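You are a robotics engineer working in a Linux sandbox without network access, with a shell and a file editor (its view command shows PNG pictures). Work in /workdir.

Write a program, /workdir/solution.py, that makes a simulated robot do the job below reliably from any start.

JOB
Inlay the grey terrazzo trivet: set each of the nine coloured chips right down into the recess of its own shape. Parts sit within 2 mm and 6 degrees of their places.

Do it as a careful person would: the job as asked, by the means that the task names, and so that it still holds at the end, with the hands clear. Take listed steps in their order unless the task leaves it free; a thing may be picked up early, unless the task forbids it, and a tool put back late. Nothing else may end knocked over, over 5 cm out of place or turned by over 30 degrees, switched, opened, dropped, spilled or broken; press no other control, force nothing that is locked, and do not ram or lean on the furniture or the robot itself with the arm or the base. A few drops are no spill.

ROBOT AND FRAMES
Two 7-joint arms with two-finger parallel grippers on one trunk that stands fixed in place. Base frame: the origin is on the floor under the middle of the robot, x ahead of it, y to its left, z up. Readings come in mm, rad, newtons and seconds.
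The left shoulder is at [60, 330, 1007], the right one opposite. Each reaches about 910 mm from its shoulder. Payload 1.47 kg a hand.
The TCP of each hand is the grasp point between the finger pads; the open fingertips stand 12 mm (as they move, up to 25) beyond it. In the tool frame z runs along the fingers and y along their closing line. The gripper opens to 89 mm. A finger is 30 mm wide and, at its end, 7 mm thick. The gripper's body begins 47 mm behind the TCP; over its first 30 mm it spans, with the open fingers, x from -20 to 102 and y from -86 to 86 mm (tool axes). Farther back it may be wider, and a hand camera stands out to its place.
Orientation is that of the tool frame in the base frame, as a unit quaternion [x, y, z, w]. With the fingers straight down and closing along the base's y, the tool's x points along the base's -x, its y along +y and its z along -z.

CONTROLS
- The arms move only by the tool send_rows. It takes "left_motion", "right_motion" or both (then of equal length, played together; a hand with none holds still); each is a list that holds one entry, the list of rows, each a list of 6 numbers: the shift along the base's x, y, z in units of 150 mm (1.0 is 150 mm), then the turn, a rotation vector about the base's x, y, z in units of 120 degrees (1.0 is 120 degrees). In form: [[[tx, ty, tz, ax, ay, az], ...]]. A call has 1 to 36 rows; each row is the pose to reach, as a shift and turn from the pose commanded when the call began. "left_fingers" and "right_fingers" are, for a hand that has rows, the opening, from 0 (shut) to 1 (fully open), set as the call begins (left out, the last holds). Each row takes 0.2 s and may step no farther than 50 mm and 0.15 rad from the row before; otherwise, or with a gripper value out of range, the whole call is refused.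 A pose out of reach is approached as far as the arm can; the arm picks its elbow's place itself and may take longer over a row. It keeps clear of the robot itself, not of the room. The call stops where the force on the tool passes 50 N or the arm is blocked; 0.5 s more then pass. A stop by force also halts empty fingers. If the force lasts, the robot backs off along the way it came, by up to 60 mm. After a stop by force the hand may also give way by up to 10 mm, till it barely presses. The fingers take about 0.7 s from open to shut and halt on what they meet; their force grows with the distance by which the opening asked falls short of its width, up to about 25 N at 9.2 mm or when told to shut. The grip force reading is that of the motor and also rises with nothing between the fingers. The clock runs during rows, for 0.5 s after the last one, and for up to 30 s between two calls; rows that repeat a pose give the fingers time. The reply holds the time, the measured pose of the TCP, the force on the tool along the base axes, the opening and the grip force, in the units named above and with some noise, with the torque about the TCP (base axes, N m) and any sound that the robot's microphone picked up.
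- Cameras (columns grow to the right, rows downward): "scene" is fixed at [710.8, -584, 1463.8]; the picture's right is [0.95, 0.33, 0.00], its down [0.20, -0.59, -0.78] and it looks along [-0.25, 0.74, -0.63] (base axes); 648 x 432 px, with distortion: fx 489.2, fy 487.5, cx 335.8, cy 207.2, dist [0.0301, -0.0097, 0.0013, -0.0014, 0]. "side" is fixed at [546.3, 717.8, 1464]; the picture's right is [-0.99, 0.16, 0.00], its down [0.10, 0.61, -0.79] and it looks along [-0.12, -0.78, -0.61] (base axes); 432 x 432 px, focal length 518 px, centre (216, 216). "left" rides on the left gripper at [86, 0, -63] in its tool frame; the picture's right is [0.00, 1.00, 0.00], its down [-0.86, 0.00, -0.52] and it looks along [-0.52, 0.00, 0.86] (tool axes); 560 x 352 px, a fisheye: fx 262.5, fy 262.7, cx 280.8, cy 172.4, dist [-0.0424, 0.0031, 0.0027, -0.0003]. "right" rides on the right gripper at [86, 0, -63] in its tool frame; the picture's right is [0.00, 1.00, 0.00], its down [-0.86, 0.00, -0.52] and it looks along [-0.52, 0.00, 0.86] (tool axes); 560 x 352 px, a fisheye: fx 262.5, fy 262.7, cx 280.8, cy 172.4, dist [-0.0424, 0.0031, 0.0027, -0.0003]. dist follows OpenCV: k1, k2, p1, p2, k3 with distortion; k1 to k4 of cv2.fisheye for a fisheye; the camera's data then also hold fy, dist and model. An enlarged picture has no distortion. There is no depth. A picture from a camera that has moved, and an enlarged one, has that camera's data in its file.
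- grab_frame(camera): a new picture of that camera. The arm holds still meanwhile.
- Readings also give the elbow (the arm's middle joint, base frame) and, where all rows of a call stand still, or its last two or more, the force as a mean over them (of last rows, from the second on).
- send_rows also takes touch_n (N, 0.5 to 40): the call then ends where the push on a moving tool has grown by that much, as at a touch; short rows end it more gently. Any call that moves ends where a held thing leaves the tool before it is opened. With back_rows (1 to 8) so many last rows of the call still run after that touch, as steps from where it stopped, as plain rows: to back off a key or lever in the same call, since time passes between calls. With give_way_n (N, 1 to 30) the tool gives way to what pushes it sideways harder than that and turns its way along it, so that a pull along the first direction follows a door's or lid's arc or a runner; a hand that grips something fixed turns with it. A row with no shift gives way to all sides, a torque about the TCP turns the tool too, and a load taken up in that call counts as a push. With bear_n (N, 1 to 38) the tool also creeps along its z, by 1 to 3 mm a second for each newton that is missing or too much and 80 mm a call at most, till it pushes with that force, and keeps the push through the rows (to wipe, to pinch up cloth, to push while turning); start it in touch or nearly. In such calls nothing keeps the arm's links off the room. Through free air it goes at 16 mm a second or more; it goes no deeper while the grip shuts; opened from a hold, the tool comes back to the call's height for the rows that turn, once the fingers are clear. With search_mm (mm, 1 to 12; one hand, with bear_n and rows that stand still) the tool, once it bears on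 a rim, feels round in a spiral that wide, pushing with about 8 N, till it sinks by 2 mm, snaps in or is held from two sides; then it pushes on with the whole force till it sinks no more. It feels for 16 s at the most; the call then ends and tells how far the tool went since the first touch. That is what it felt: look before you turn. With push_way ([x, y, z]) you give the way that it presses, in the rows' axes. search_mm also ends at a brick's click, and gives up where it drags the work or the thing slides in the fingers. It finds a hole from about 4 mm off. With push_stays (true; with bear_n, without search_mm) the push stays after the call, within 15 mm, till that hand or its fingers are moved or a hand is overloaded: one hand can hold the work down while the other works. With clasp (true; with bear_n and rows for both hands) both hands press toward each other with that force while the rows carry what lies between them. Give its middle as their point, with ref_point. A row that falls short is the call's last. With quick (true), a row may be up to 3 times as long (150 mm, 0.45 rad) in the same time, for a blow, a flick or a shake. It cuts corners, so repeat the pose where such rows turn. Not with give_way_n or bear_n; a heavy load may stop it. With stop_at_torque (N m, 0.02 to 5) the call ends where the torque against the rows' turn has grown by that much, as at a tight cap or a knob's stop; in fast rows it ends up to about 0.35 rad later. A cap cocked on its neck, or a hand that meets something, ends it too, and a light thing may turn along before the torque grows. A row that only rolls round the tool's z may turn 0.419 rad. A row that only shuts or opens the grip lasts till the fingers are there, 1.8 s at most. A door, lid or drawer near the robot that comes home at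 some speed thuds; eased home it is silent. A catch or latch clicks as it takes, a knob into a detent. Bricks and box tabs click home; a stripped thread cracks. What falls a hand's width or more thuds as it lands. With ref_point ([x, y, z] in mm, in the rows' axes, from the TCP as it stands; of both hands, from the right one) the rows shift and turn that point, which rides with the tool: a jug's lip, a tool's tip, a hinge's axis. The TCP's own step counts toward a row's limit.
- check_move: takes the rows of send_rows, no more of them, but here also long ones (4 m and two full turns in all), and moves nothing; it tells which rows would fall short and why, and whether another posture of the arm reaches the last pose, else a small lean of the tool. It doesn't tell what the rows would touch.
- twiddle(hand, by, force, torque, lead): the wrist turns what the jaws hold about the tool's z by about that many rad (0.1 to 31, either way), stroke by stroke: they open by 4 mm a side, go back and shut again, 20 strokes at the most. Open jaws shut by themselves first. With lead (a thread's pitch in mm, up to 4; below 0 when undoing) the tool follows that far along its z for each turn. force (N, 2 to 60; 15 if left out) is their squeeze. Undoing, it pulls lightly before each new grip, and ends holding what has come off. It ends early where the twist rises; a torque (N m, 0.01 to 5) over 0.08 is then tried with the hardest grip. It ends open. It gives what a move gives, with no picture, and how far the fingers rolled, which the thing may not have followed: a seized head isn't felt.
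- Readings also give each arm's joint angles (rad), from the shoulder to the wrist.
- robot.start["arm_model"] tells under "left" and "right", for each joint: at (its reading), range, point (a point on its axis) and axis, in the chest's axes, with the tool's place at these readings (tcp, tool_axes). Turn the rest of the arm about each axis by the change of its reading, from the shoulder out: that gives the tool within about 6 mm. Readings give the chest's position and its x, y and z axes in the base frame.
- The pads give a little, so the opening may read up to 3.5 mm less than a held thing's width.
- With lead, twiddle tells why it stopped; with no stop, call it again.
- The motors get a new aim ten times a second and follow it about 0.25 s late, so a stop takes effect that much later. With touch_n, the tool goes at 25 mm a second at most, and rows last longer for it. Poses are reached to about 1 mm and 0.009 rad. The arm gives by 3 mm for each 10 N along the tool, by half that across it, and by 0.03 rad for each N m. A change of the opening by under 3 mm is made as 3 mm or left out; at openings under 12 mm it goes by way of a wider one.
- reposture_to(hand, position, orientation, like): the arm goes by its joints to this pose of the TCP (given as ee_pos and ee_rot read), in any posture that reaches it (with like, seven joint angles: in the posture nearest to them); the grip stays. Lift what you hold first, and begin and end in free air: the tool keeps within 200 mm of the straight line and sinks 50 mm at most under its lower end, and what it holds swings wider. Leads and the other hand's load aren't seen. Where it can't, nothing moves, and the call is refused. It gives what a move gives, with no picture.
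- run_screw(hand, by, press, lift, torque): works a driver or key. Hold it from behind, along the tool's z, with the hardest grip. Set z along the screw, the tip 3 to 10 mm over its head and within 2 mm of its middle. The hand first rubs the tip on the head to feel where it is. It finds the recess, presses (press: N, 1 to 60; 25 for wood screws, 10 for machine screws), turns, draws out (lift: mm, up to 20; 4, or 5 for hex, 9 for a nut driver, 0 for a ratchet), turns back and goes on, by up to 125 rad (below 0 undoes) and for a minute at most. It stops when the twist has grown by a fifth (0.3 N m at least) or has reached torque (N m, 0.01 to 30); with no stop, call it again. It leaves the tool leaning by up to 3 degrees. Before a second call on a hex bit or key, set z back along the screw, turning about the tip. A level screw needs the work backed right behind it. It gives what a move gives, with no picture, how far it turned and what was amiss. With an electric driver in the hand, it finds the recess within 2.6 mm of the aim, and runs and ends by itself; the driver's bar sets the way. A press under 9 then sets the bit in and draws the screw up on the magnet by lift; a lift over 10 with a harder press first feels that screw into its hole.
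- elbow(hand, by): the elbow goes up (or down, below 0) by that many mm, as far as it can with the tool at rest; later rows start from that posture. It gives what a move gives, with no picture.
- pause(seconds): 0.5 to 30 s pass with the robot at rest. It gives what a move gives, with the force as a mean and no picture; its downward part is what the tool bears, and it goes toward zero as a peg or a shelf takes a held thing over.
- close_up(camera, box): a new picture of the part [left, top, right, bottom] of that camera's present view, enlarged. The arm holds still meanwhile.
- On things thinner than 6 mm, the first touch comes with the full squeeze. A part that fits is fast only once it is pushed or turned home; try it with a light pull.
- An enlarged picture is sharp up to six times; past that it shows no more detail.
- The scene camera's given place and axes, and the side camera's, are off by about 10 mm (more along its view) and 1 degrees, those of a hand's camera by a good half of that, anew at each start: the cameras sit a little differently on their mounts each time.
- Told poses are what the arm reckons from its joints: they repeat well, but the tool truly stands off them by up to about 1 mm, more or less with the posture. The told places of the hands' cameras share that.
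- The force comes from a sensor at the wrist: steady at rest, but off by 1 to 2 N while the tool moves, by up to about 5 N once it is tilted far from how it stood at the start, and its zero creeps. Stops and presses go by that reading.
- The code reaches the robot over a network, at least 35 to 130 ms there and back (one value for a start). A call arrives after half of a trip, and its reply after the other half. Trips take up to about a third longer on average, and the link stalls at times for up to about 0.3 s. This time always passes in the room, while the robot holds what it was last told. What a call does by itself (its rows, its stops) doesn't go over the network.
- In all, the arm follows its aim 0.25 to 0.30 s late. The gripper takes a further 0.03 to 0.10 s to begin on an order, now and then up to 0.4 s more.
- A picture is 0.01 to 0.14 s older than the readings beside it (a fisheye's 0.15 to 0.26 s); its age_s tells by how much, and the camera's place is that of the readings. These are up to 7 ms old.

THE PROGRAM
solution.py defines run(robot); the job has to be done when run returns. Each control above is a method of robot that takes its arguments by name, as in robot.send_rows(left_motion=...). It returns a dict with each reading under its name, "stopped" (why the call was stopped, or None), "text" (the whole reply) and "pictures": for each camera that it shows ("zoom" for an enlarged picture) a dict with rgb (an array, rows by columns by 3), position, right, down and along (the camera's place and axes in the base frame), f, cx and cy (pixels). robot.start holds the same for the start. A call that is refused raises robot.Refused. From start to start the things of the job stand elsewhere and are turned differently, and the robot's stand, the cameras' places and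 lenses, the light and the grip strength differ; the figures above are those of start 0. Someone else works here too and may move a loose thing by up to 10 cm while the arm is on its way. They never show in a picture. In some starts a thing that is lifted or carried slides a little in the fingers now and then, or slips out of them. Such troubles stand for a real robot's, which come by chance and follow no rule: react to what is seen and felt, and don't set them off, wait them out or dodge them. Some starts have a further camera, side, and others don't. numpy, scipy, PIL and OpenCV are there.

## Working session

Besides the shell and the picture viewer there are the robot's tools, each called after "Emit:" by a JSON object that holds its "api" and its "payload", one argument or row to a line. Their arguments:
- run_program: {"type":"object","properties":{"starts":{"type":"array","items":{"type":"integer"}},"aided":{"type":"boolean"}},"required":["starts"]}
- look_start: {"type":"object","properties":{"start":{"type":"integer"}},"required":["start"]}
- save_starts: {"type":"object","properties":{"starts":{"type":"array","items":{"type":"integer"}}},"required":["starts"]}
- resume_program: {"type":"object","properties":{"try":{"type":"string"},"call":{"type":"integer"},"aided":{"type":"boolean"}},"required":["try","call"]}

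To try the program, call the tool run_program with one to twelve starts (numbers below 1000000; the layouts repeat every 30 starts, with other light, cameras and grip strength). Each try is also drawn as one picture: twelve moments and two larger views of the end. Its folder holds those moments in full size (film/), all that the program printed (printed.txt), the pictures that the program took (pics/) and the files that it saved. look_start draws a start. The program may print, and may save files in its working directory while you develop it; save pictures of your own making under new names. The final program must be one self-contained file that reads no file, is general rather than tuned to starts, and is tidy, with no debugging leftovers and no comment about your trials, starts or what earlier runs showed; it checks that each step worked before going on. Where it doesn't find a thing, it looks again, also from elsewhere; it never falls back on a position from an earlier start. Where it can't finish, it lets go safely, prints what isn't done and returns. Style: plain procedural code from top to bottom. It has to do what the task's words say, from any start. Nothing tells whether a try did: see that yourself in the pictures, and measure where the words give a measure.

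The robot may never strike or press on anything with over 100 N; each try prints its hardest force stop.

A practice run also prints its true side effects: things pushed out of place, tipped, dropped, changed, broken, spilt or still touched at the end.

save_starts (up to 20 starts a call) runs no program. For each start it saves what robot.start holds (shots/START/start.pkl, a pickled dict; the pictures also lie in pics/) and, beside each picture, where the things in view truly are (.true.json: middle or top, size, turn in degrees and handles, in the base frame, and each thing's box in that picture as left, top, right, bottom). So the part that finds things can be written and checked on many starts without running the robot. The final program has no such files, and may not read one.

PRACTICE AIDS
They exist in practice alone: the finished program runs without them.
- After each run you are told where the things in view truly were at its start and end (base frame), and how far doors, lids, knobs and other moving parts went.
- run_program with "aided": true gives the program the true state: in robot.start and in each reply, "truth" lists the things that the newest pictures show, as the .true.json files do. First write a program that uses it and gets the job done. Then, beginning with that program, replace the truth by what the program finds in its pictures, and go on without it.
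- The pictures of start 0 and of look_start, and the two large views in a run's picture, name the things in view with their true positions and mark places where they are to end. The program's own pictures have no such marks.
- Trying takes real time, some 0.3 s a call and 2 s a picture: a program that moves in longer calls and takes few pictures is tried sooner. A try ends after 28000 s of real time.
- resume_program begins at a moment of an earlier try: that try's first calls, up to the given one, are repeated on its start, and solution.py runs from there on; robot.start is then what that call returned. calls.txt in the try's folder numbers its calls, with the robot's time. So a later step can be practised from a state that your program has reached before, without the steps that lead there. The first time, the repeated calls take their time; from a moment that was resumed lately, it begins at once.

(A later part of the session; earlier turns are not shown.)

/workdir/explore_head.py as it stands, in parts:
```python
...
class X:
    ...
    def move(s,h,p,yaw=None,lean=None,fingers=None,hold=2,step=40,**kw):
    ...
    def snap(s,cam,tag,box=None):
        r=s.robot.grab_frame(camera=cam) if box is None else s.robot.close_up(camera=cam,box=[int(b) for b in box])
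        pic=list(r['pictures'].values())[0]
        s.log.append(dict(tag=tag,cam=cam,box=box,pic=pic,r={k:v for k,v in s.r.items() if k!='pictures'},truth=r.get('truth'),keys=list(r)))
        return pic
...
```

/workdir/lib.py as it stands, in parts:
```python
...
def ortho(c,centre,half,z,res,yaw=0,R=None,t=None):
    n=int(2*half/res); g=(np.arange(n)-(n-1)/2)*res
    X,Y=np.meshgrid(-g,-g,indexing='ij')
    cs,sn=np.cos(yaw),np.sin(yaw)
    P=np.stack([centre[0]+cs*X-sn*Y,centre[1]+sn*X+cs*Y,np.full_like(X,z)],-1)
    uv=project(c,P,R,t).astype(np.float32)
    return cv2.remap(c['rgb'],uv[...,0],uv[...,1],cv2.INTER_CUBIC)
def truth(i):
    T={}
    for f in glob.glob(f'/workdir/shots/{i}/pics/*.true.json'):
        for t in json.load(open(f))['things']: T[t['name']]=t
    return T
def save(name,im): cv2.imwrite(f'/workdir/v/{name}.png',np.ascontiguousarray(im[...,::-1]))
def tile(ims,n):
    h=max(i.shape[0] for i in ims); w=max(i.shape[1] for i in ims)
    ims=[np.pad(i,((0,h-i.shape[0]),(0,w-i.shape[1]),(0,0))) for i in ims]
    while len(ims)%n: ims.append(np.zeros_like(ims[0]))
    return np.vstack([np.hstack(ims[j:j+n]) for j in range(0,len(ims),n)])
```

View /workdir/v/a.png

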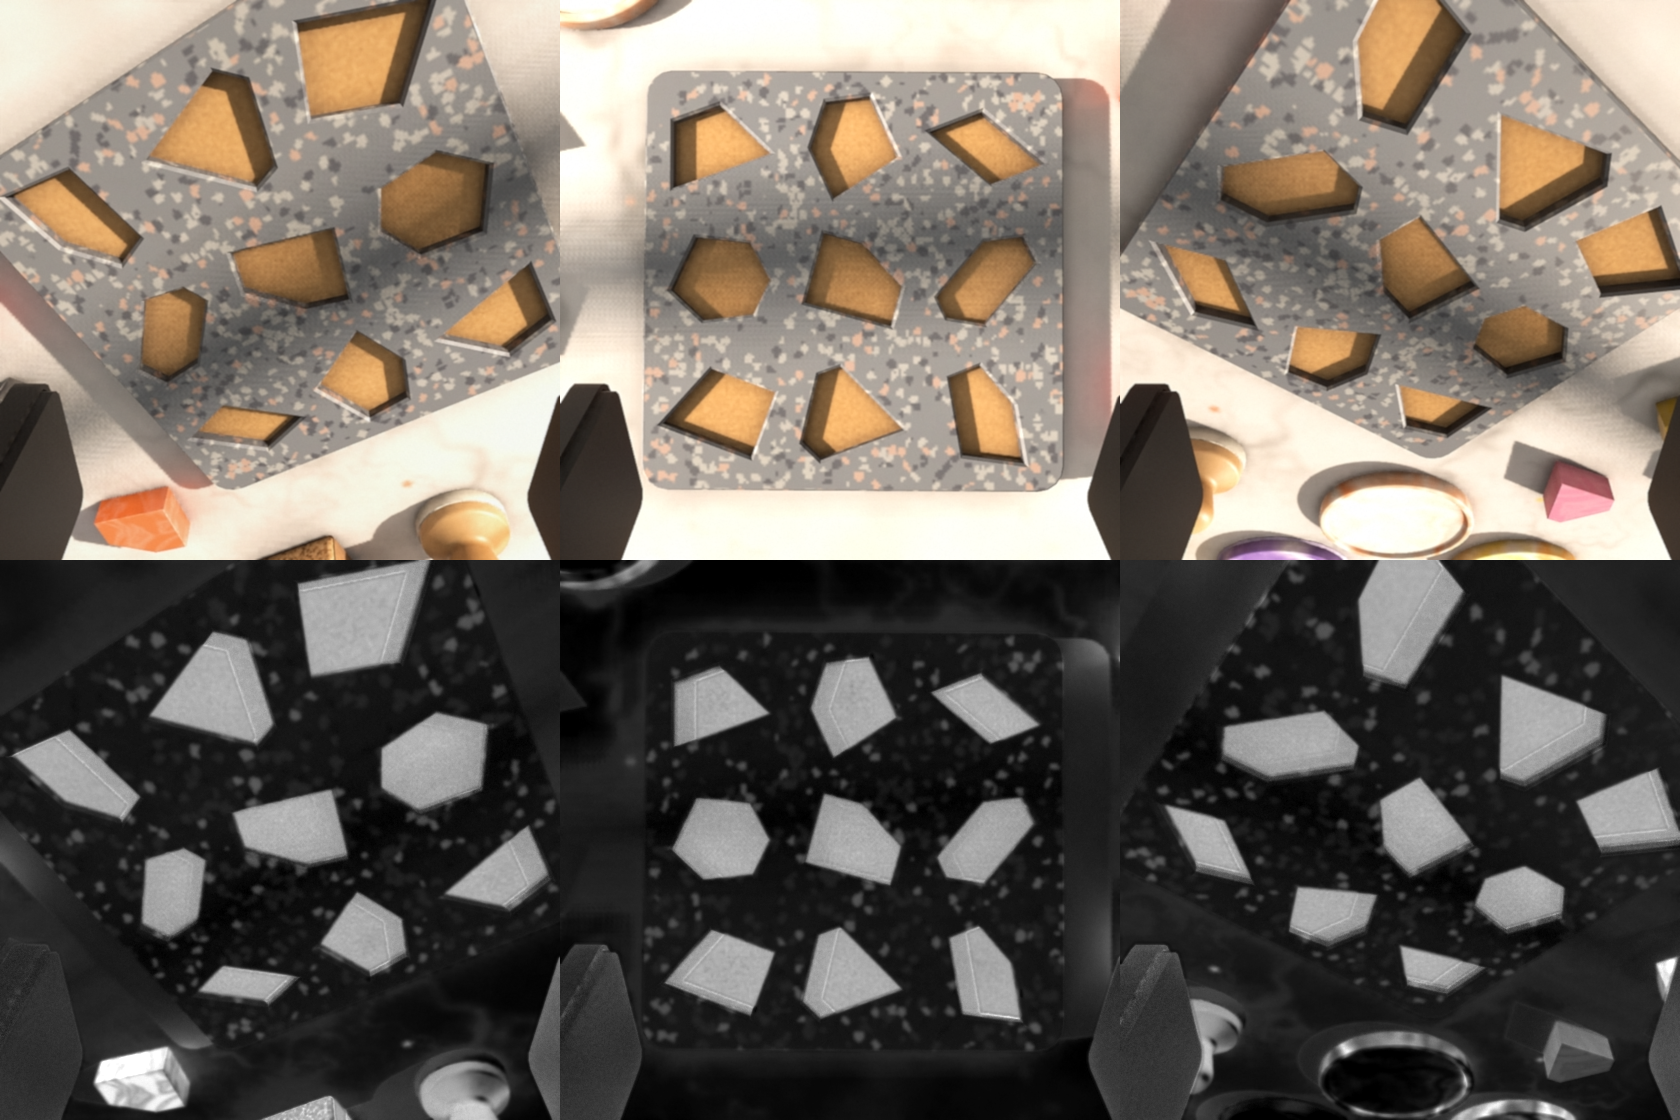

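```bash
cd /workdir; cat > recfit.py <<'EOF'
from lib import *
from scipy.optimize import least_squares
SH=dict(red=[(-23,-14),(23,-14),(9,14),(-13,14)],black=[(23,-1),(20,13),(-15,13),(-23,-13),(3,-13)],
orange=[(-20,-16),(20,-16),(20,2),(-2,16),(-20,16)],purple=[(20,-4),(12,19),(-14,19),(-20,0),(-8,-19),(9,-19)],
blue=[(-21,-15),(9,-15),(21,15),(-21,15)],yellow=[(20.5,2),(4.5,17),(-20.5,17),(-15.5,-17),(14.5,-17)],
teal=[(-12,11),(-24,-11),(12,-11),(24,11)],green=[(20,-12),(25,0),(12,12),(-21,12),(-25,3),(-16,-12)],pink=[(22,8),(17,18),(-22,18),(-4.5,-18),(4.5,-18)])
CELL=dict(red=(1,1),yellow=(1,0),teal=(1,-1),purple=(0,1),orange=(0,0),green=(0,-1),blue=(-1,1),pink=(-1,0),black=(-1,-1))
L=pickle.load(open('runs/004_start0/log.pkl','rb'))
V=[e for e in L if e['tag']=='cal' or e['tag'].startswith('rec')]
x,poses=pickle.load(open('batcp.pkl','rb')); Z=864+x[12]
obs={n:[] for n in SH}
for e,(R,t) in zip(V,poses):
    c=e['pic']; f=cv2.resize(c['rgb'].astype(np.float32),None,fx=3,fy=3,interpolation=cv2.INTER_LINEAR)+8
    m=(np.log(f[...,0]/f[...,2])>0.48).astype(np.uint8)
    for k in cv2.findContours(m,cv2.RETR_EXTERNAL,cv2.CHAIN_APPROX_NONE)[0]:
        k=k[:,0].astype(float)
        if len(k)<300 or k.min()<3 or k.max()>1675: continue
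        uv=(k[::len(k)//80]-1)/3
        d=np.c_[(uv[:,0]-c['cx'])/c['f'],(uv[:,1]-c['cy'])/c['f'],np.ones(len(uv))]@R.T; d=d/-d[:,2:]
        P=(t+d*(t[2]-Z))[:,:2]-[610,50]
        for n,cell in CELL.items():
            if np.linalg.norm(P.mean(0)-58*np.array(cell))<12 and cv2.contourArea(P.astype(np.float32))>300: obs[n].append(np.c_[P,d[:,:2]])
obs={n:np.vstack(o) for n,o in obs.items()}
def rot(a): return np.array([[np.cos(a),-np.sin(a)],[np.sin(a),np.cos(a)]])
def res(n,p,g,v=None):
    v=np.array(SH[n],float) if v is None else v
    v=v@rot(p[2]).T+p[:2]; e=np.roll(v,-1,0)-v; N=np.c_[e[:,1],-e[:,0]]/np.linalg.norm(e,axis=1)[:,None]; o=(N*v).sum(1)
    P=obs[n][:,:2]; d=obs[n][:,2:]
    return np.max([((P+d*dep)@N.T-o-off).max(1) for dep,off in ((0,g[0]+g[1]),(g[1],g[0]),(g[2],g[0]))],0)
g=np.array([0.8,1.2,5]); ps=[]
for n in SH:
    s=min((least_squares(lambda p:res(n,p,g),[*(58*np.array(CELL[n])),a],loss='soft_l1',f_scale=.2) for a in np.arange(0,6.28,0.52)),key=lambda s:s.cost); ps.append(s.x)
s=least_squares(lambda q:np.concatenate([res(n,q[3+3*i:6+3*i],q[:3]) for i,n in enumerate(SH)]),np.r_[g,np.ravel(ps)],loss='cauchy',f_scale=.15)
g=s.x[:3]; print('clear,chamfer,depth',g, np.median(abs(s.fun)))
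for i,n in enumerate(SH):
    p=s.x[3+3*i:6+3*i]
    s2=least_squares(lambda v:res(n,p,g,v.reshape(-1,2)),np.ravel(SH[n]).astype(float),loss='cauchy',f_scale=.15)
    print(n,p[:2].round(2),round((np.degrees(p[2])+180)%360-180,2),np.median(abs(res(n,p,g))).round(3),s2.x.reshape(-1,2).round(2).tolist())
EOF
python3 recfit.py
```

```text
clear,chamfer,depth [0.39256491 1.10300303 4.69071451] 0.1452376372585631
red [63.24 66.11] -70.04 0.128 [[-22.87, -13.93], [23.1, -14.07], [8.38, 15.08], [-13.24, 13.69]]
black [-62.39 -60.55] 9.9 0.143 [[23.28, -0.72], [19.77, 12.98], [-14.92, 12.89], [-22.97, -12.85], [3.12, -12.91]]
orange [-0.14 -1.56] -105.08 0.147 [[-19.91, -16.07], [19.82, -16.02], [19.97, 2.14], [-2.18, 16.09], [-19.98, 15.88]]
purple [-0.55 60.31] -25.07 0.13 [[20.11, -3.89], [11.98, 18.97], [-14.09, 19.03], [-20.03, 0.32], [-8.13, -19.01], [8.95, -19.04]]
blue [-59.23  61.37] 70.41 0.181 [[-21.17, -15.06], [8.86, -15.26], [21.2, 15.23], [-20.8, 16.34]]
yellow [63.7   2.62] 25.09 0.136 [[20.4, 1.98], [4.5, 17.03], [-20.32, 16.87], [-15.65, -17.01], [15.52, -16.84]]
teal [ 60.99 -60.69] 49.72 0.144 [[-12.1, 10.86], [-23.86, -10.82], [12.24, -10.87], [23.79, 11.01]]
green [  0.3  -61.04] -39.93 0.15 [[19.91, -11.85], [25.03, -0.1], [11.94, 11.95], [-20.78, 11.96], [-24.68, 3.01], [-16.37, -11.95]]
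pink [-59.     4.63] 109.74 0.169 [[22.06, 8.17], [17.07, 18.11], [-22.01, 18.04], [-4.84, -17.93], [5.26, -17.65]]
```

```bash
cd /workdir; cat >> recfit.py <<'EOF'
ims=[]
for i,n in enumerate(SH):
    p=s.x[3+3*i:6+3*i]
    k=[j for j,e in enumerate(V) if e['tag']=='rec%d%d'%CELL[n]][0]
    c0=p[:2]+[610,50]; r_=0.1; half=30
    im=ortho(V[k]['pic'],c0,half,Z,r_,0,*poses[k]).copy(); N=int(2*half/r_)
    v=np.array(SH[n],float)@rot(p[2]).T
    px=np.c_[(N-1)/2-v[:,1]/r_,(N-1)/2-v[:,0]/r_]
    cv2.polylines(im,[np.round(px*16).astype(np.int32)],True,(0,255,255),1,cv2.LINE_AA,4)
    ims.append(im)
save('a',tile(ims,3))
EOF
python3 recfit.py >/dev/null
```

```text
(no output)
```

View /workdir/v/a.png

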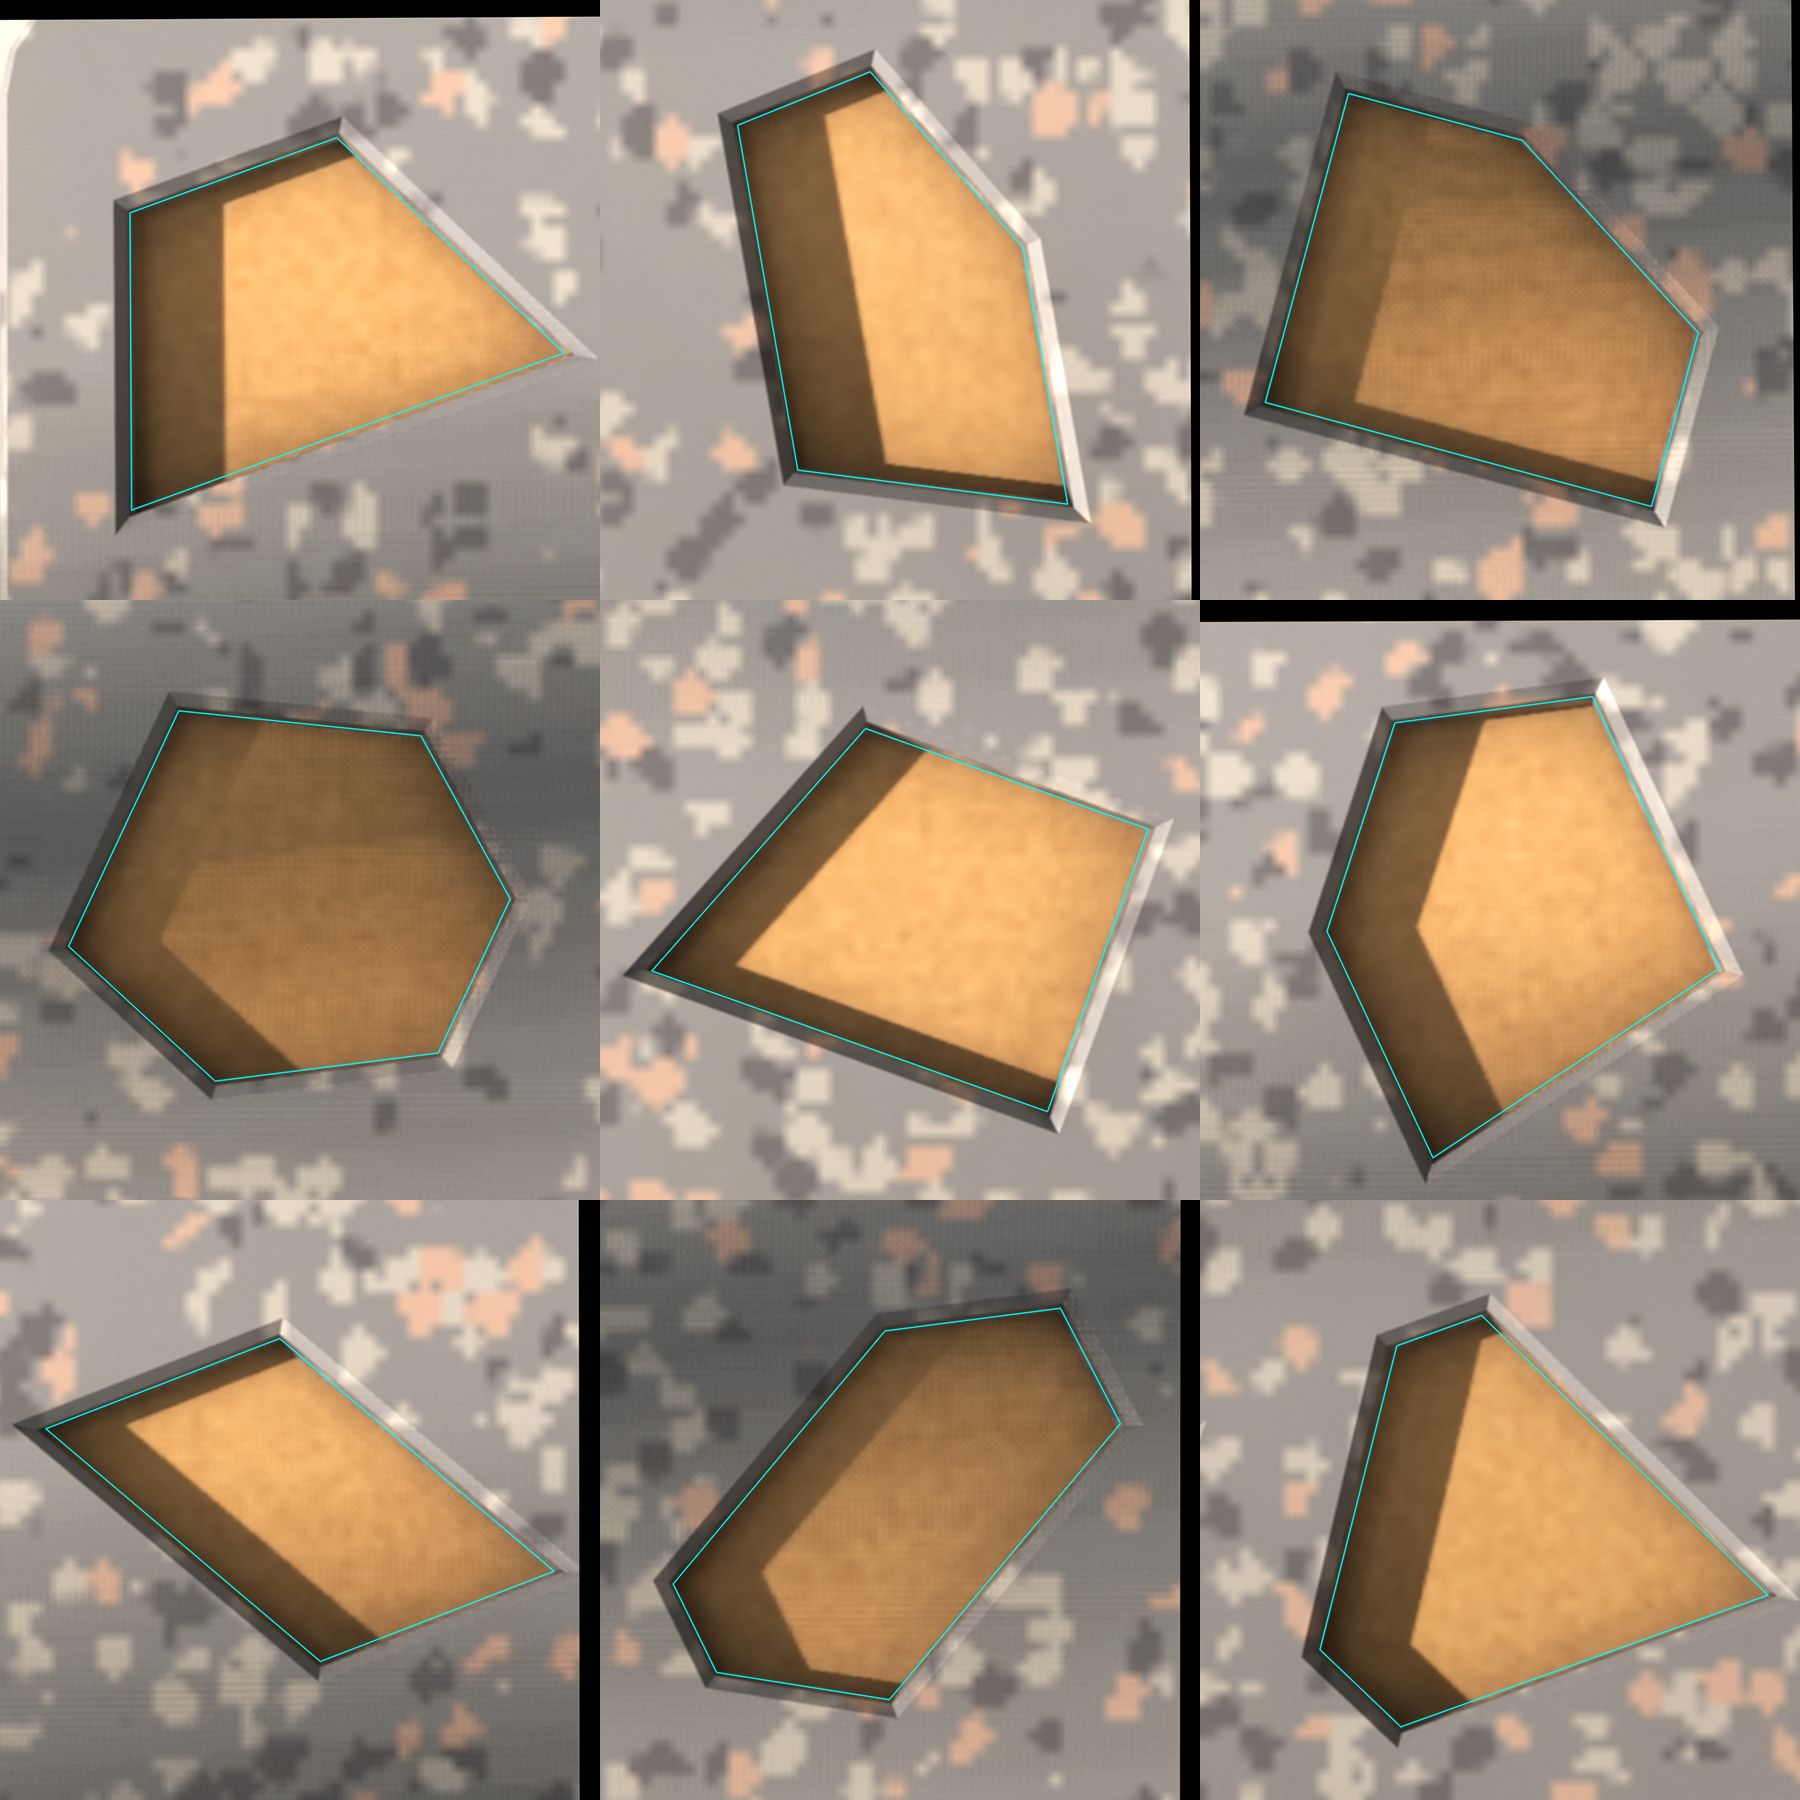

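```bash
cd /workdir; cat > plan0.py <<'EOF'
from lib import *
SH=dict(red=[(-23,-14),(23,-14),(9,14),(-13,14)],black=[(23,-1),(20,13),(-15,13),(-23,-13),(3,-13)],
orange=[(-20,-16),(20,-16),(20,2),(-2,16),(-20,16)],purple=[(20,-4),(12,19),(-14,19),(-20,0),(-8,-19),(9,-19)],
blue=[(-21,-15),(9,-15),(21,15),(-21,15)],yellow=[(20.5,2),(4.5,17),(-20.5,17),(-15.5,-17),(14.5,-17)],
teal=[(-12,11),(-24,-11),(12,-11),(24,11)],green=[(20,-12),(25,0),(12,12),(-21,12),(-25,3),(-16,-12)],pink=[(22,8),(17,18),(-22,18),(-4.5,-18),(4.5,-18)])
P=dict(red=(63.24,66.11,-70),black=(-62.39,-60.55,10),orange=(-.14,-1.56,-105),purple=(-.55,60.31,-25),blue=(-59.23,61.37,70),yellow=(63.7,2.62,25),teal=(60.99,-60.69,50),green=(.3,-61.04,-40),pink=(-59,4.63,110))
def rot(a): return np.array([[np.cos(a),-np.sin(a)],[np.sin(a),np.cos(a)]])
W={}
for n in SH:
    v=np.array(SH[n],float); m=cv2.moments(v.astype(np.float32)); c=np.array([m['m10'],m['m01']])/m['m00']
    R=rot(np.radians(P[n][2])); print(n,c.round(2),(R@c+P[n][:2]).round(2),(R@v.mean(0)+P[n][:2]).round(2)); W[n]=v@R.T+P[n][:2]
def gap(A,B):
    g=-1e9
    for U,V in ((A,B),(B,A)):
        e=np.roll(U,-1,0)-U; N=np.c_[e[:,1],-e[:,0]]/np.linalg.norm(e,axis=1)[:,None]
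        g=max(g,((V@N.T).min(0)-(N*U).sum(1)).max())
    return g
for n in SH:
    w=np.ptp(np.array(SH[n])[:,1])/2+4+7; B=np.array([(-17,-w),(13,-w),(13,w),(-17,w)])@rot(np.radians(P[n][2])).T+P[n][:2]
    print(n,min((round(gap(B,W[m]),1),m) for m in SH if m!=n))
DOWN=Rot.from_quat([0,1,0,0])
def stretch(h,p,yaw,lean):
    R=Rot.from_euler('ZY',[yaw,lean])*DOWN
    p=np.array(p)-R.apply([0,0,24.5])+[0,0,15*abs(np.sin(lean))]
    w=R.inv().apply(np.array([60,330*h,1007])-p)+[0,0,246.8]
    return np.hypot(np.hypot(w[0],w[1])-76,w[2])
def ok(h,p,yaw,lean,lim=636):
    psi=np.degrees(yaw-np.arctan2(p[1]-330*h,p[0]-60))%360
    return 25<psi<335 and stretch(h,p,yaw,lean)<lim
leans=sorted(range(-15,31,5),key=abs)
for i in range(20):
    T=truth(i); t=T['grey terrazzo trivet']; a=np.radians(t['yaw']+90); out=[]
    for n in SH:
        c=T[n+' chip']; p0=[*c['centre'][:2],875]; p1=[*(rot(a)@P[n][:2]+t['centre'][:2]),885]; y0=np.radians(c['yaw']); y1=a+np.radians(P[n][2])
        def best(f): return next((f'{"L" if h>0 else "R"}{l}' for l in leans for h in (1,-1) for k in (0,np.pi) if f(h,k,np.radians(l))),'--')
        d=best(lambda h,k,l: ok(h,p0,y0+k,l) and (ok(h,p1,y1+k,l) or (n=='teal' and ok(h,p1,y1+k+np.pi,l))))
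        if d=='--' or abs(int(d[1:]))>15: d+='('+best(lambda h,k,l: ok(h,p0,y0+k,l))+'>'+best(lambda h,k,l: ok(h,p1,y1+k,l))+')'
        out.append(n[:3]+':'+d)
    print(i,' '.join(out))
EOF
python3 plan0.py
```

```text
red [-0.88 -1.65] [61.39 66.38] [62.9  67.05]
black [-0.32  0.48] [-62.79 -60.14] [-60.78 -60.47]
orange [-1.73 -1.55] [-1.19  0.51] [ 0.35 -1.28]
purple [-0.08  0.71] [-0.32 60.99] [-0.98 59.78]
blue [-2.83  0.83] [-60.98  58.99] [-60.26  58.55]
yellow [-1.13 -0.31] [62.81  1.86] [64.17  3.28]
teal [0. 0.] [ 60.99 -60.69] [ 60.99 -60.69]
green [-0.4  -0.07] [-5.000e-02 -6.084e+01] [-2.000e-02 -6.012e+01]
pink [0.89 3.59] [-62.68   4.24] [-61.67   7.28]
red (np.float64(15.4), 'purple')
black (np.float64(14.8), 'pink')
orange (np.float64(7.2), 'yellow')
purple (np.float64(7.9), 'orange')
blue (np.float64(12.1), 'purple')
yellow (np.float64(8.0), 'red')
teal (np.float64(15.9), 'green')
green (np.float64(11.9), 'orange')
pink (np.float64(9.0), 'orange')
0 red:L0 bla:R0 ora:R0 pur:R-5 blu:R0 yel:L0 tea:L-10 gre:--(L0>L0) pin:L0
1 red:L-5 bla:R0 ora:--(R5>L0) pur:--(R0>L0) blu:L-5 yel:--(L0>L-10) tea:--(L0>R-15) gre:L0 pin:L0
2 red:L-5 bla:R0 ora:R0 pur:R0 blu:R0 yel:L-15 tea:R20(L0>R0) gre:R0 pin:L0
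3 red:L0 bla:R0 ora:R0 pur:R0 blu:R0 yel:L0 tea:R15 gre:L0 pin:L0
4 red:R0 bla:R0 ora:R0 pur:R0 blu:R0 yel:R0 tea:--(L0>R0) gre:R0 pin:L0
5 red:L0 bla:R0 ora:--(-->L0) pur:R-10 blu:R0 yel:L-5 tea:--(L0>R-5) gre:L0 pin:L0
6 red:L0 bla:R0 ora:L30(L30>L0) pur:--(R0>L0) blu:R10 yel:L0 tea:L-15 gre:L0 pin:L0
7 red:L0 bla:L0 ora:R0 pur:R15 blu:L0 yel:L0 tea:L-5 gre:L0 pin:L0
8 red:L0 bla:R0 ora:L25(L25>L0) pur:--(R0>L0) blu:L0 yel:L-5 tea:L25(L0>R15) gre:L0 pin:L0
9 red:L-5 bla:R0 ora:R0 pur:R0 blu:R0 yel:L0 tea:--(L0>R0) gre:L0 pin:L0
10 red:L0 bla:L0 ora:R0 pur:--(R0>L0) blu:R0 yel:L0 tea:L-5 gre:L0 pin:L0
11 red:L15 bla:--(-->L0) ora:R5 pur:R0 blu:R0 yel:L25(L0>R5) tea:R20(L0>R0) gre:R0 pin:L-5
12 red:L-10 bla:--(R0>L0) ora:--(R5>L0) pur:R-10 blu:R0 yel:L-15 tea:--(L0>R-5) gre:L5 pin:L0
13 red:R5 bla:R0 ora:R0 pur:R0 blu:R0 yel:L-5 tea:R30(L0>R0) gre:R0 pin:L0
14 red:--(R0>L-10) bla:--(R0>L0) ora:R0 pur:R0 blu:R0 yel:L25(L0>R5) tea:R15 gre:R5 pin:L0
15 red:L20(R0>L0) bla:R0 ora:--(-->L0) pur:--(R0>L0) blu:R0 yel:--(L0>L-10) tea:--(L0>R-5) gre:L5 pin:L0
16 red:L-5 bla:R0 ora:--(-->L0) pur:R-10 blu:R0 yel:--(L0>R10) tea:--(L0>R5) gre:--(L0>R0) pin:L0
17 red:--(R0>L20) bla:R0 ora:R25(R25>R0) pur:R10 blu:R0 yel:--(L-10>R15) tea:R30(L0>R-10) gre:R-15 pin:L0
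18 red:L0 bla:R0 ora:R-10 pur:R25(R0>L0) blu:L0 yel:L0 tea:L0 gre:--(L0>L0) pin:L0
19 red:--(R0>L-10) bla:R20(R20>L0) ora:R0 pur:R0 blu:R0 yel:L25(L0>R5) tea:R-15 gre:R0 pin:L0
```

```bash
cd /workdir; cat explore_head.py - > solution.py <<'EOF'
def run(robot):
    x=X(robot); h='left'
    x.move(h,[560,420,930],180,0)
    def raw(d,n=1,hold=2,**kw):
        rows=[list(np.array(d)*k/n/150)+[0,0,0] for k in range(1,n+1)]; rows+=[rows[-1]]*hold
        p0=np.array(x.r[h+'_ee_pos'])
        x.r=robot.send_rows(left_motion=[rows],**kw)
        print(d,n,hold,kw,'moved',(np.array(x.r[h+'_ee_pos'])-p0).round(1),x.r[h+'_ee_pos'],x.r[h+'_ee_rot'],x.r[h+'_force'],x.r['clock'],str(x.r['stopped'])[:20])
    for i in range(4): raw([0,0,0])
    for i in range(5): raw([0.3,0,0])
    for i in range(5): raw([-0.3,0,0])
    for i in range(4): raw([0,0.5,0],1,0)
    for i in range(3): raw([0,0,-5],3)
    for i in range(3): raw([0,0,5],3)
    for i in range(3): raw([0,0,-10],5,0,touch_n=4)
    for i in range(2): raw([0,0,-2],2,0,touch_n=4)
    for i in range(2):
        x.r=robot.pause(seconds=1); print(x.r[h+'_ee_pos'])
    for i in range(3): raw([0,0,0],1,2,give_way_n=2)
    raw([0,0,0],1,5,left_fingers=0.35)
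    raw([0,0,-25],25,0,touch_n=4)
    raw([0,0,0])
    raw([0,0,0],1,5,bear_n=8)
    print(x.r['text'])
    raw([0,0,0])
    raw([0,0,20],2)
    for b in ([0,0,560,352],[130,22,430,322],[130,60,430,230],[230,150,330,300],[250,142,310,202],[20,100,120,200]):
        p=x.snap(h,'t',b); print(b,p['rgb'].shape,p['f'],p['cx'],p['cy'],p['along'])
    print(robot.check_move(left_motion=[[[3,0,0,0,0,0]]]))
    print(robot.check_move(left_motion=[[[0,0,0,0,0,1],[0,0,0,0,0,2]]])['text'])
EOF
```

```text
(no output)
```

Emit:
{"api": "run_program", "payload": {
  "starts": [0],
  "aided": true
}}

```text
start 0: the program ran to its end; ended at 65 s after 50 calls; force stops 0; side effects: none; picture: runs/005_start0/film.png
truly, at the start (base frame, mm): grey terrazzo trivet middle [610.0, 50.0, 857.0], turned -90.0 degrees; red chip middle [559.0, -105.0, 858.0], turned -86.0 degrees; yellow chip middle [595.0, 231.0, 858.0], turned 61.0 degrees; teal chip middle [619.0, 294.0, 858.0], turned -20.0 degrees; purple chip middle [669.0, -181.0, 858.0], turned 106.0 degrees; orange chip middle [708.0, -101.0, 858.0], turned -103.0 degrees; green chip middle [519.0, 277.0, 858.0], turned 171.0 degrees; blue chip middle [530.0, -186.0, 858.0], turned -140.0 degrees; pink chip middle [684.0, 237.0, 858.0], turned 102.0 degrees; black chip middle [616.0, -114.0, 858.0], turned 109.0 degrees
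truly, at the end (base frame, mm): grey terrazzo trivet middle [610.0, 50.0, 857.0], turned -90.0 degrees; red chip middle [559.0, -105.0, 858.0], turned -86.0 degrees; yellow chip middle [595.0, 231.0, 858.0], turned 61.0 degrees; teal chip middle [619.0, 294.0, 858.0], turned -20.0 degrees; purple chip middle [669.0, -181.0, 858.0], turned 106.0 degrees; orange chip middle [708.0, -101.0, 858.0], turned -103.0 degrees; green chip middle [519.0, 277.0, 858.0], turned 171.0 degrees; blue chip middle [530.0, -186.0, 858.0], turned -140.0 degrees; pink chip middle [684.0, 237.0, 858.0], turned 102.0 degrees; black chip middle [616.0, -114.0, 858.0], turned 109.0 degrees; yellow coaster middle [790.0, 300.0, 855.0], turned -90.0 degrees; orange coaster middle [780.0, 180.0, 855.0], turned -90.0 degrees; blue coaster mould middle [910.0, 430.0, 857.0], turned -90.0 degrees; pink coaster mould middle [910.0, 560.0, 857.0], turned -90.0 degrees; green coaster middle [920.0, 290.0, 855.0], turned -90.0 degrees; purple coaster middle [900.0, 170.0, 855.0], turned -90.0 degrees
 here)', 'truth': [{'name': 'grey terrazzo trivet', 'centre': [610.0, 50.0, 857.0], 'size': [192.0, 192.0, 14.0], 'yaw': -90.0, 'tilt': 0, 'foot_top_z': [850.0, 864.0]}, {'name': 'red chip', 'centre': [559.0, -105.0, 858.0], 'size': [46.0, 28.0, 16.0], 'yaw': -86.0, 'tilt': 0, 'foot_top_z': [850.0, 866.0]}, {'name': 'yellow chip', 'centre': [595.0, 231.0, 858.0], 'size': [41.0, 34.0, 16.0], 'yaw': 61.0, 'tilt': 0, 'foot_top_z': [850.0, 866.0]}, {'name': 'teal chip', 'centre': [619.0, 294.0, 858.0], 'size': [48.0, 22.0, 16.0], 'yaw': -20.0, 'tilt': 0, 'foot_top_z': [850.0, 866.0]}, {'name': 'purple chip', 'centre': [669.0, -181.0, 858.0], 'size': [40.0, 38.0, 16.0], 'yaw': 106.0, 'tilt': 0, 'foot_top_z': [850.0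, 866.0]}, {'name': 'orange chip', 'centre': [708.0, -101.0, 858.0], 'size': [40.0, 32.0, 16.0], 'yaw': -103.0, 'tilt': 0, 'foot_top_z': [850.0, 866.0]}, {'name': 'green chip', 'centre': [519.0, 277.0, 858.0], 'size': [50.0, 24.0, 16.0], 'yaw': 171.0, 'tilt': 0, 'foot_top_z': [850.0, 866.0]}, {'name': 'blue chip', 'centre': [530.0, -186.0, 858.0], 'size': [42.0, 30.0, 16.0], 'yaw': -140.0, 'tilt': 0, 'foot_top_z': [850.0, 866.0]}, {'name': 'pink chip', 'centre': [684.0, 237.0, 858.0], 'size': [44.0, 36.0, 16.0], 'yaw': 102.0, 'tilt': 0, 'foot_top_z': [850.0, 866.0]}, {'name': 'black chip', 'centre': [616.0, -114.0, 858.0], 'size': [46.0, 26.0, 16.0], 'yaw': 109.0, 'tilt': 0, 'foot_top_z': [850.0, 866.0]}, {'name': 'yellow coaster', 'centre': [790.0, 300.0, 855.0], 'size': [100.0, 100.0, 10.0], 'yaw': -90.0, 'tilt': 0, 'foot_top_z': [850.0, 859.0]}, {'name': 'orange coaster', 'centre': [780.0, 180.0, 855.0], 'size': [100.0, 100.0, 10.0], 'yaw': -90.0, 'tilt': 0, 'foot_top_z': [850.0, 859.0]}, {'name': 'blue coaster mould', 'centre': [910.0, 430.0, 857.0], 'size': [112.0, 112.0, 15.0], 'yaw': -90.0, 'tilt': 0, 'foot_top_z': [850.0, 865.0]}, {'name': 'pink coaster mould', 'centre': [910.0, 560.0, 857.0], 'size': [112.0, 112.0, 15.0], 'yaw': -90.0, 'tilt': 0, 'foot_top_z': [850.0, 865.0]}, {'name': 'green coaster', 'centre': [920.0, 290.0, 855.0], 'size': [100.0, 100.0, 10.0], 'yaw': -90.0, 'tilt': 0, 'foot_top_z': [850.0, 859.0]}, {'name': 'purple coaster', 'centre': [900.0, 170.0, 855.0], 'size': [100.0, 100.0, 10.0], 'yaw': -90.0, 'tilt': 0, 'foot_top_z': [850.0, 859.0]}], 'pictures': {}}
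left hand would fall short: row 2 (row 2: joint 7 at its end (1 is at the shoulder); short by 0.0 mm and 0.122 rad; another posture of the arm reaches the last pose)
```

```bash
cd /workdir; d=$(ls -d runs/*|tail -1); grep -v "^left_\|^right_\|^chest" $d/printed.txt | cut -c1-420
```

```text
move left [560. 420. 930.] [180.   0.] -> [559.8, 421.0, 929.9] 464 stopped None [] [0.37, 0.194, -0.583, 1.95, 0.122, 1.037, -0.271] [-0.1, 0.0, 0.1] 88.8
[0, 0, 0] 1 2 {} moved [ 0.  -0.2  0.1] [559.8, 420.8, 930.0] [1.0, -0.001, -0.002, 0.0] [-0.1, 0.0, 0.1] 8.8 None
[0, 0, 0] 1 2 {} moved [0. 0. 0.] [559.8, 420.8, 930.0] [1.0, -0.001, -0.002, 0.0] [-0.1, 0.1, 0.1] 10.1 None
[0, 0, 0] 1 2 {} moved [0. 0. 0.] [559.8, 420.8, 930.0] [1.0, -0.001, -0.002, 0.0] [-0.3, 0.1, 0.1] 11.3 None
[0, 0, 0] 1 2 {} moved [0. 0. 0.] [559.8, 420.8, 930.0] [1.0, -0.001, -0.002, 0.0] [-0.1, 0.0, 0.1] 12.5 None
[0.3, 0, 0] 1 2 {} moved [0. 0. 0.] [559.8, 420.8, 930.0] [1.0, -0.001, -0.002, 0.0] [-0.2, -0.1, 0.1] 13.7 None
[0.3, 0, 0] 1 2 {} moved [ 0.2 -1.  -0.3] [560.0, 419.8, 929.7] [1.0, -0.001, -0.002, 0.0] [-0.2, 0.0, 0.0] 15.0 None
[0.3, 0, 0] 1 2 {} moved [1.  0.6 0.1] [561.0, 420.4, 929.8] [1.0, -0.001, -0.002, 0.0] [-0.1, -0.2, 0.0] 16.2 None
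[0.3, 0, 0] 1 2 {} moved [0. 0. 0.] [561.0, 420.4, 929.8] [1.0, -0.001, -0.002, 0.0] [0.0, -0.1, 0.1] 17.4 None
[0.3, 0, 0] 1 2 {} moved [0. 0. 0.] [561.0, 420.4, 929.8] [1.0, -0.001, -0.002, 0.0] [0.0, -0.1, 0.1] 18.6 None
[-0.3, 0, 0] 1 2 {} moved [0. 0. 0.] [561.0, 420.4, 929.8] [1.0, -0.001, -0.002, 0.0] [-0.1, -0.1, 0.0] 19.8 None
[-0.3, 0, 0] 1 2 {} moved [0. 0. 0.] [561.0, 420.4, 929.8] [1.0, -0.001, -0.002, 0.0] [-0.2, -0.1, 0.1] 21.1 None
[-0.3, 0, 0] 1 2 {} moved [-0.8 -0.7  0.1] [560.2, 419.7, 929.9] [1.0, -0.001, -0.002, 0.0] [0.0, -0.1, 0.1] 22.3 None
[-0.3, 0, 0] 1 2 {} moved [0.  0.1 0. ] [560.2, 419.8, 929.9] [1.0, -0.001, -0.002, 0.0] [0.0, -0.1, 0.0] 23.6 None
[-0.3, 0, 0] 1 2 {} moved [0. 0. 0.] [560.2, 419.8, 929.9] [1.0, -0.001, -0.002, 0.0] [-0.1, -0.1, 0.1] 24.8 None
[0, 0.5, 0] 1 0 {} moved [-0.6  1.2  0. ] [559.6, 421.0, 929.9] [1.0, -0.001, -0.002, 0.0] [-0.1, -0.1, 0.0] 25.6 None
[0, 0.5, 0] 1 0 {} moved [ 0.1 -0.2  0. ] [559.7, 420.8, 929.9] [1.0, -0.001, -0.002, 0.0] [-0.1, 0.1, 0.0] 26.4 None
[0, 0.5, 0] 1 0 {} moved [-0.4  1.1  0. ] [559.3, 421.9, 929.9] [1.0, -0.001, -0.002, 0.0] [-0.1, -0.1, -0.1] 27.2 None
[0, 0.5, 0] 1 0 {} moved [ 0.1 -0.1  0. ] [559.4, 421.8, 929.9] [1.0, -0.001, -0.002, 0.0] [-0.1, 0.0, 0.1] 28.1 None
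[0, 0, -5] 3 2 {} moved [ 0.2  0.  -5.5] [559.6, 421.8, 924.4] [1.0, -0.001, -0.002, 0.0] [-0.1, 0.0, 0.2] 29.7 None
[0, 0, -5] 3 2 {} moved [ 0.1  0.2 -4.5] [559.7, 422.0, 919.9] [1.0, -0.001, -0.002, 0.0] [-0.2, 0.0, 0.1] 31.3 None
[0, 0, -5] 3 2 {} moved [ 0.1 -0.1 -5. ] [559.8, 421.9, 914.9] [1.0, -0.001, -0.002, 0.0] [-0.2, 0.0, 0.1] 32.9 None
[0, 0, 5] 3 2 {} moved [ 0.1 -0.2  4.6] [559.9, 421.7, 919.5] [1.0, -0.001, -0.001, 0.0] [-0.1, 0.0, -0.1] 34.5 None
[0, 0, 5] 3 2 {} moved [-0.2  0.5  5.2] [559.7, 422.2, 924.7] [1.0, -0.001, -0.002, 0.0] [-0.2, -0.1, 0.0] 36.2 None
[0, 0, 5] 3 2 {} moved [-0.3 -0.1  5.4] [559.4, 422.1, 930.1] [1.0, -0.001, -0.001, 0.0] [-0.2, 0.1, -0.1] 37.8 None
[0, 0, -10] 5 0 {'touch_n': 4} moved [  0.2  -0.1 -10.3] [559.6, 422.0, 919.8] [1.0, -0.001, -0.002, 0.0] [-0.1, 0.1, -0.2] 39.4 None
[0, 0, -10] 5 0 {'touch_n': 4} moved [ -0.4  -0.1 -10. ] [559.2, 421.9, 909.8] [1.0, -0.001, -0.002, 0.0] [-0.2, 0.1, 0.0] 41.0 None
[0, 0, -10] 5 0 {'touch_n': 4} moved [  0.5   1.  -10. ] [559.7, 422.9, 899.8] [1.0, -0.001, -0.002, 0.0] [-0.1, 0.0, 0.0] 42.6 None
[0, 0, -2] 2 0 {'touch_n': 4} moved [ 0.1 -0.3 -2. ] [559.8, 422.6, 897.8] [1.0, -0.001, -0.002, 0.0] [-0.2, 0.0, 0.0] 43.7 None
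[0, 0, -2] 2 0 {'touch_n': 4} moved [-0.1  0.1 -1.9] [559.7, 422.7, 895.9] [1.0, -0.001, -0.002, 0.0] [-0.2, -0.1, 0.0] 44.7 None
[559.8, 422.7, 896.0]
[559.8, 422.7, 896.0]
[0, 0, 0] 1 2 {'give_way_n': 2} moved [0. 0. 0.] [559.8, 422.7, 896.0] [1.0, -0.001, -0.002, 0.0] [-0.3, 0.0, -0.2] 49.0 None
[0, 0, 0] 1 2 {'give_way_n': 2} moved [0. 0. 0.] [559.8, 422.7, 896.0] [1.0, -0.001, -0.002, 0.0] [-0.3, 0.0, 0.0] 50.2 None
[0, 0, 0] 1 2 {'give_way_n': 2} moved [0. 0. 0.] [559.8, 422.7, 896.0] [1.0, -0.001, -0.002, 0.0] [-0.2, -0.1, -0.1] 51.5 None
[0, 0, 0] 1 5 {'left_fingers': 0.35} moved [0. 0. 0.] [559.8, 422.7, 896.0] [1.0, -0.001, -0.002, 0.0] [-0.3, -0.1, 0.0] 53.9 None
[0, 0, -25] 25 0 {'touch_n': 4} moved [  0.1  -0.3 -21.1] [559.9, 422.4, 874.9] [1.0, -0.001, -0.002, 0.0] [-0.2, -0.2, 0.4] 59.1 stopped in row 23 (l
[0, 0, 0] 1 2 {} moved [0.1 0.  0. ] [560.0, 422.4, 874.9] [1.0, -0.001, -0.002, 0.0] [0.0, -0.1, 0.2] 60.4 None
[0, 0, 0] 1 5 {'bear_n': 8} moved [ 0.2  0.  -0.1] [560.2, 422.4, 874.8] [1.0, -0.001, 0.0, 0.0] [-2.3, -0.2, 8.6] 62.2 None
clock: 62.2
left joints allow a turn about the tool's z of: [2.793, -3.84]
[0, 0, 0] 1 2 {} moved [0. 0. 0.] [560.2, 422.4, 874.8] [1.0, -0.001, 0.0, 0.0] [-2.2, -0.4, 8.6] 63.4 None
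[0, 0, 20] 2 2 {} moved [-0.9 -0.6 14.9] [559.3, 421.8, 889.7] [1.0, -0.001, -0.002, 0.0] [0.1, 0.0, -0.4] 64.8 None
[0, 0, 560, 352] (560, 560, 3) 130.6 279.8 279.8 [-0.5199  0.0018 -0.8542]
[130, 22, 430, 322] (560, 560, 3) 361.4 281.9 280.8 [-0.5199  0.0019 -0.8542]
[130, 60, 430, 230] (560, 560, 3) 391.3 281.9 334.5 [-0.52    0.0019 -0.8542]
[230, 150, 330, 300] (560, 560, 3) 889.7 283.1 76.9 [-0.52    0.0019 -0.8542]
[250, 142, 310, 202] (560, 560, 3) 2089.0 286.3 283.1 [-0.52    0.0019 -0.8542]
[20, 100, 120, 200] (560, 560, 3) 526.5 939.0 363.0 [-0.5201  0.0019 -0.8541]
{'stopped': None, 'text': 'left hand would fall short: row 1 (row 1: the arm is stretched; short by 244.0 mm and 0.0 rad; no clear posture reaches the last pose from here)', 'left hand would fall short': 'row 1 (row 1: the arm is stretched; short by 244.0 mm and 0.0 rad; no clear posture reaches the last pose from here)', 'truth': [{'name': 'grey terrazzo trivet', 'centre': [610.0, 50.0, 857.0], 'size': [192.0, 192.0
left hand would fall short: row 2 (row 2: joint 7 at its end (1 is at the shoulder); short by 0.0 mm and 0.122 rad; another posture of the arm reaches the last pose)
```

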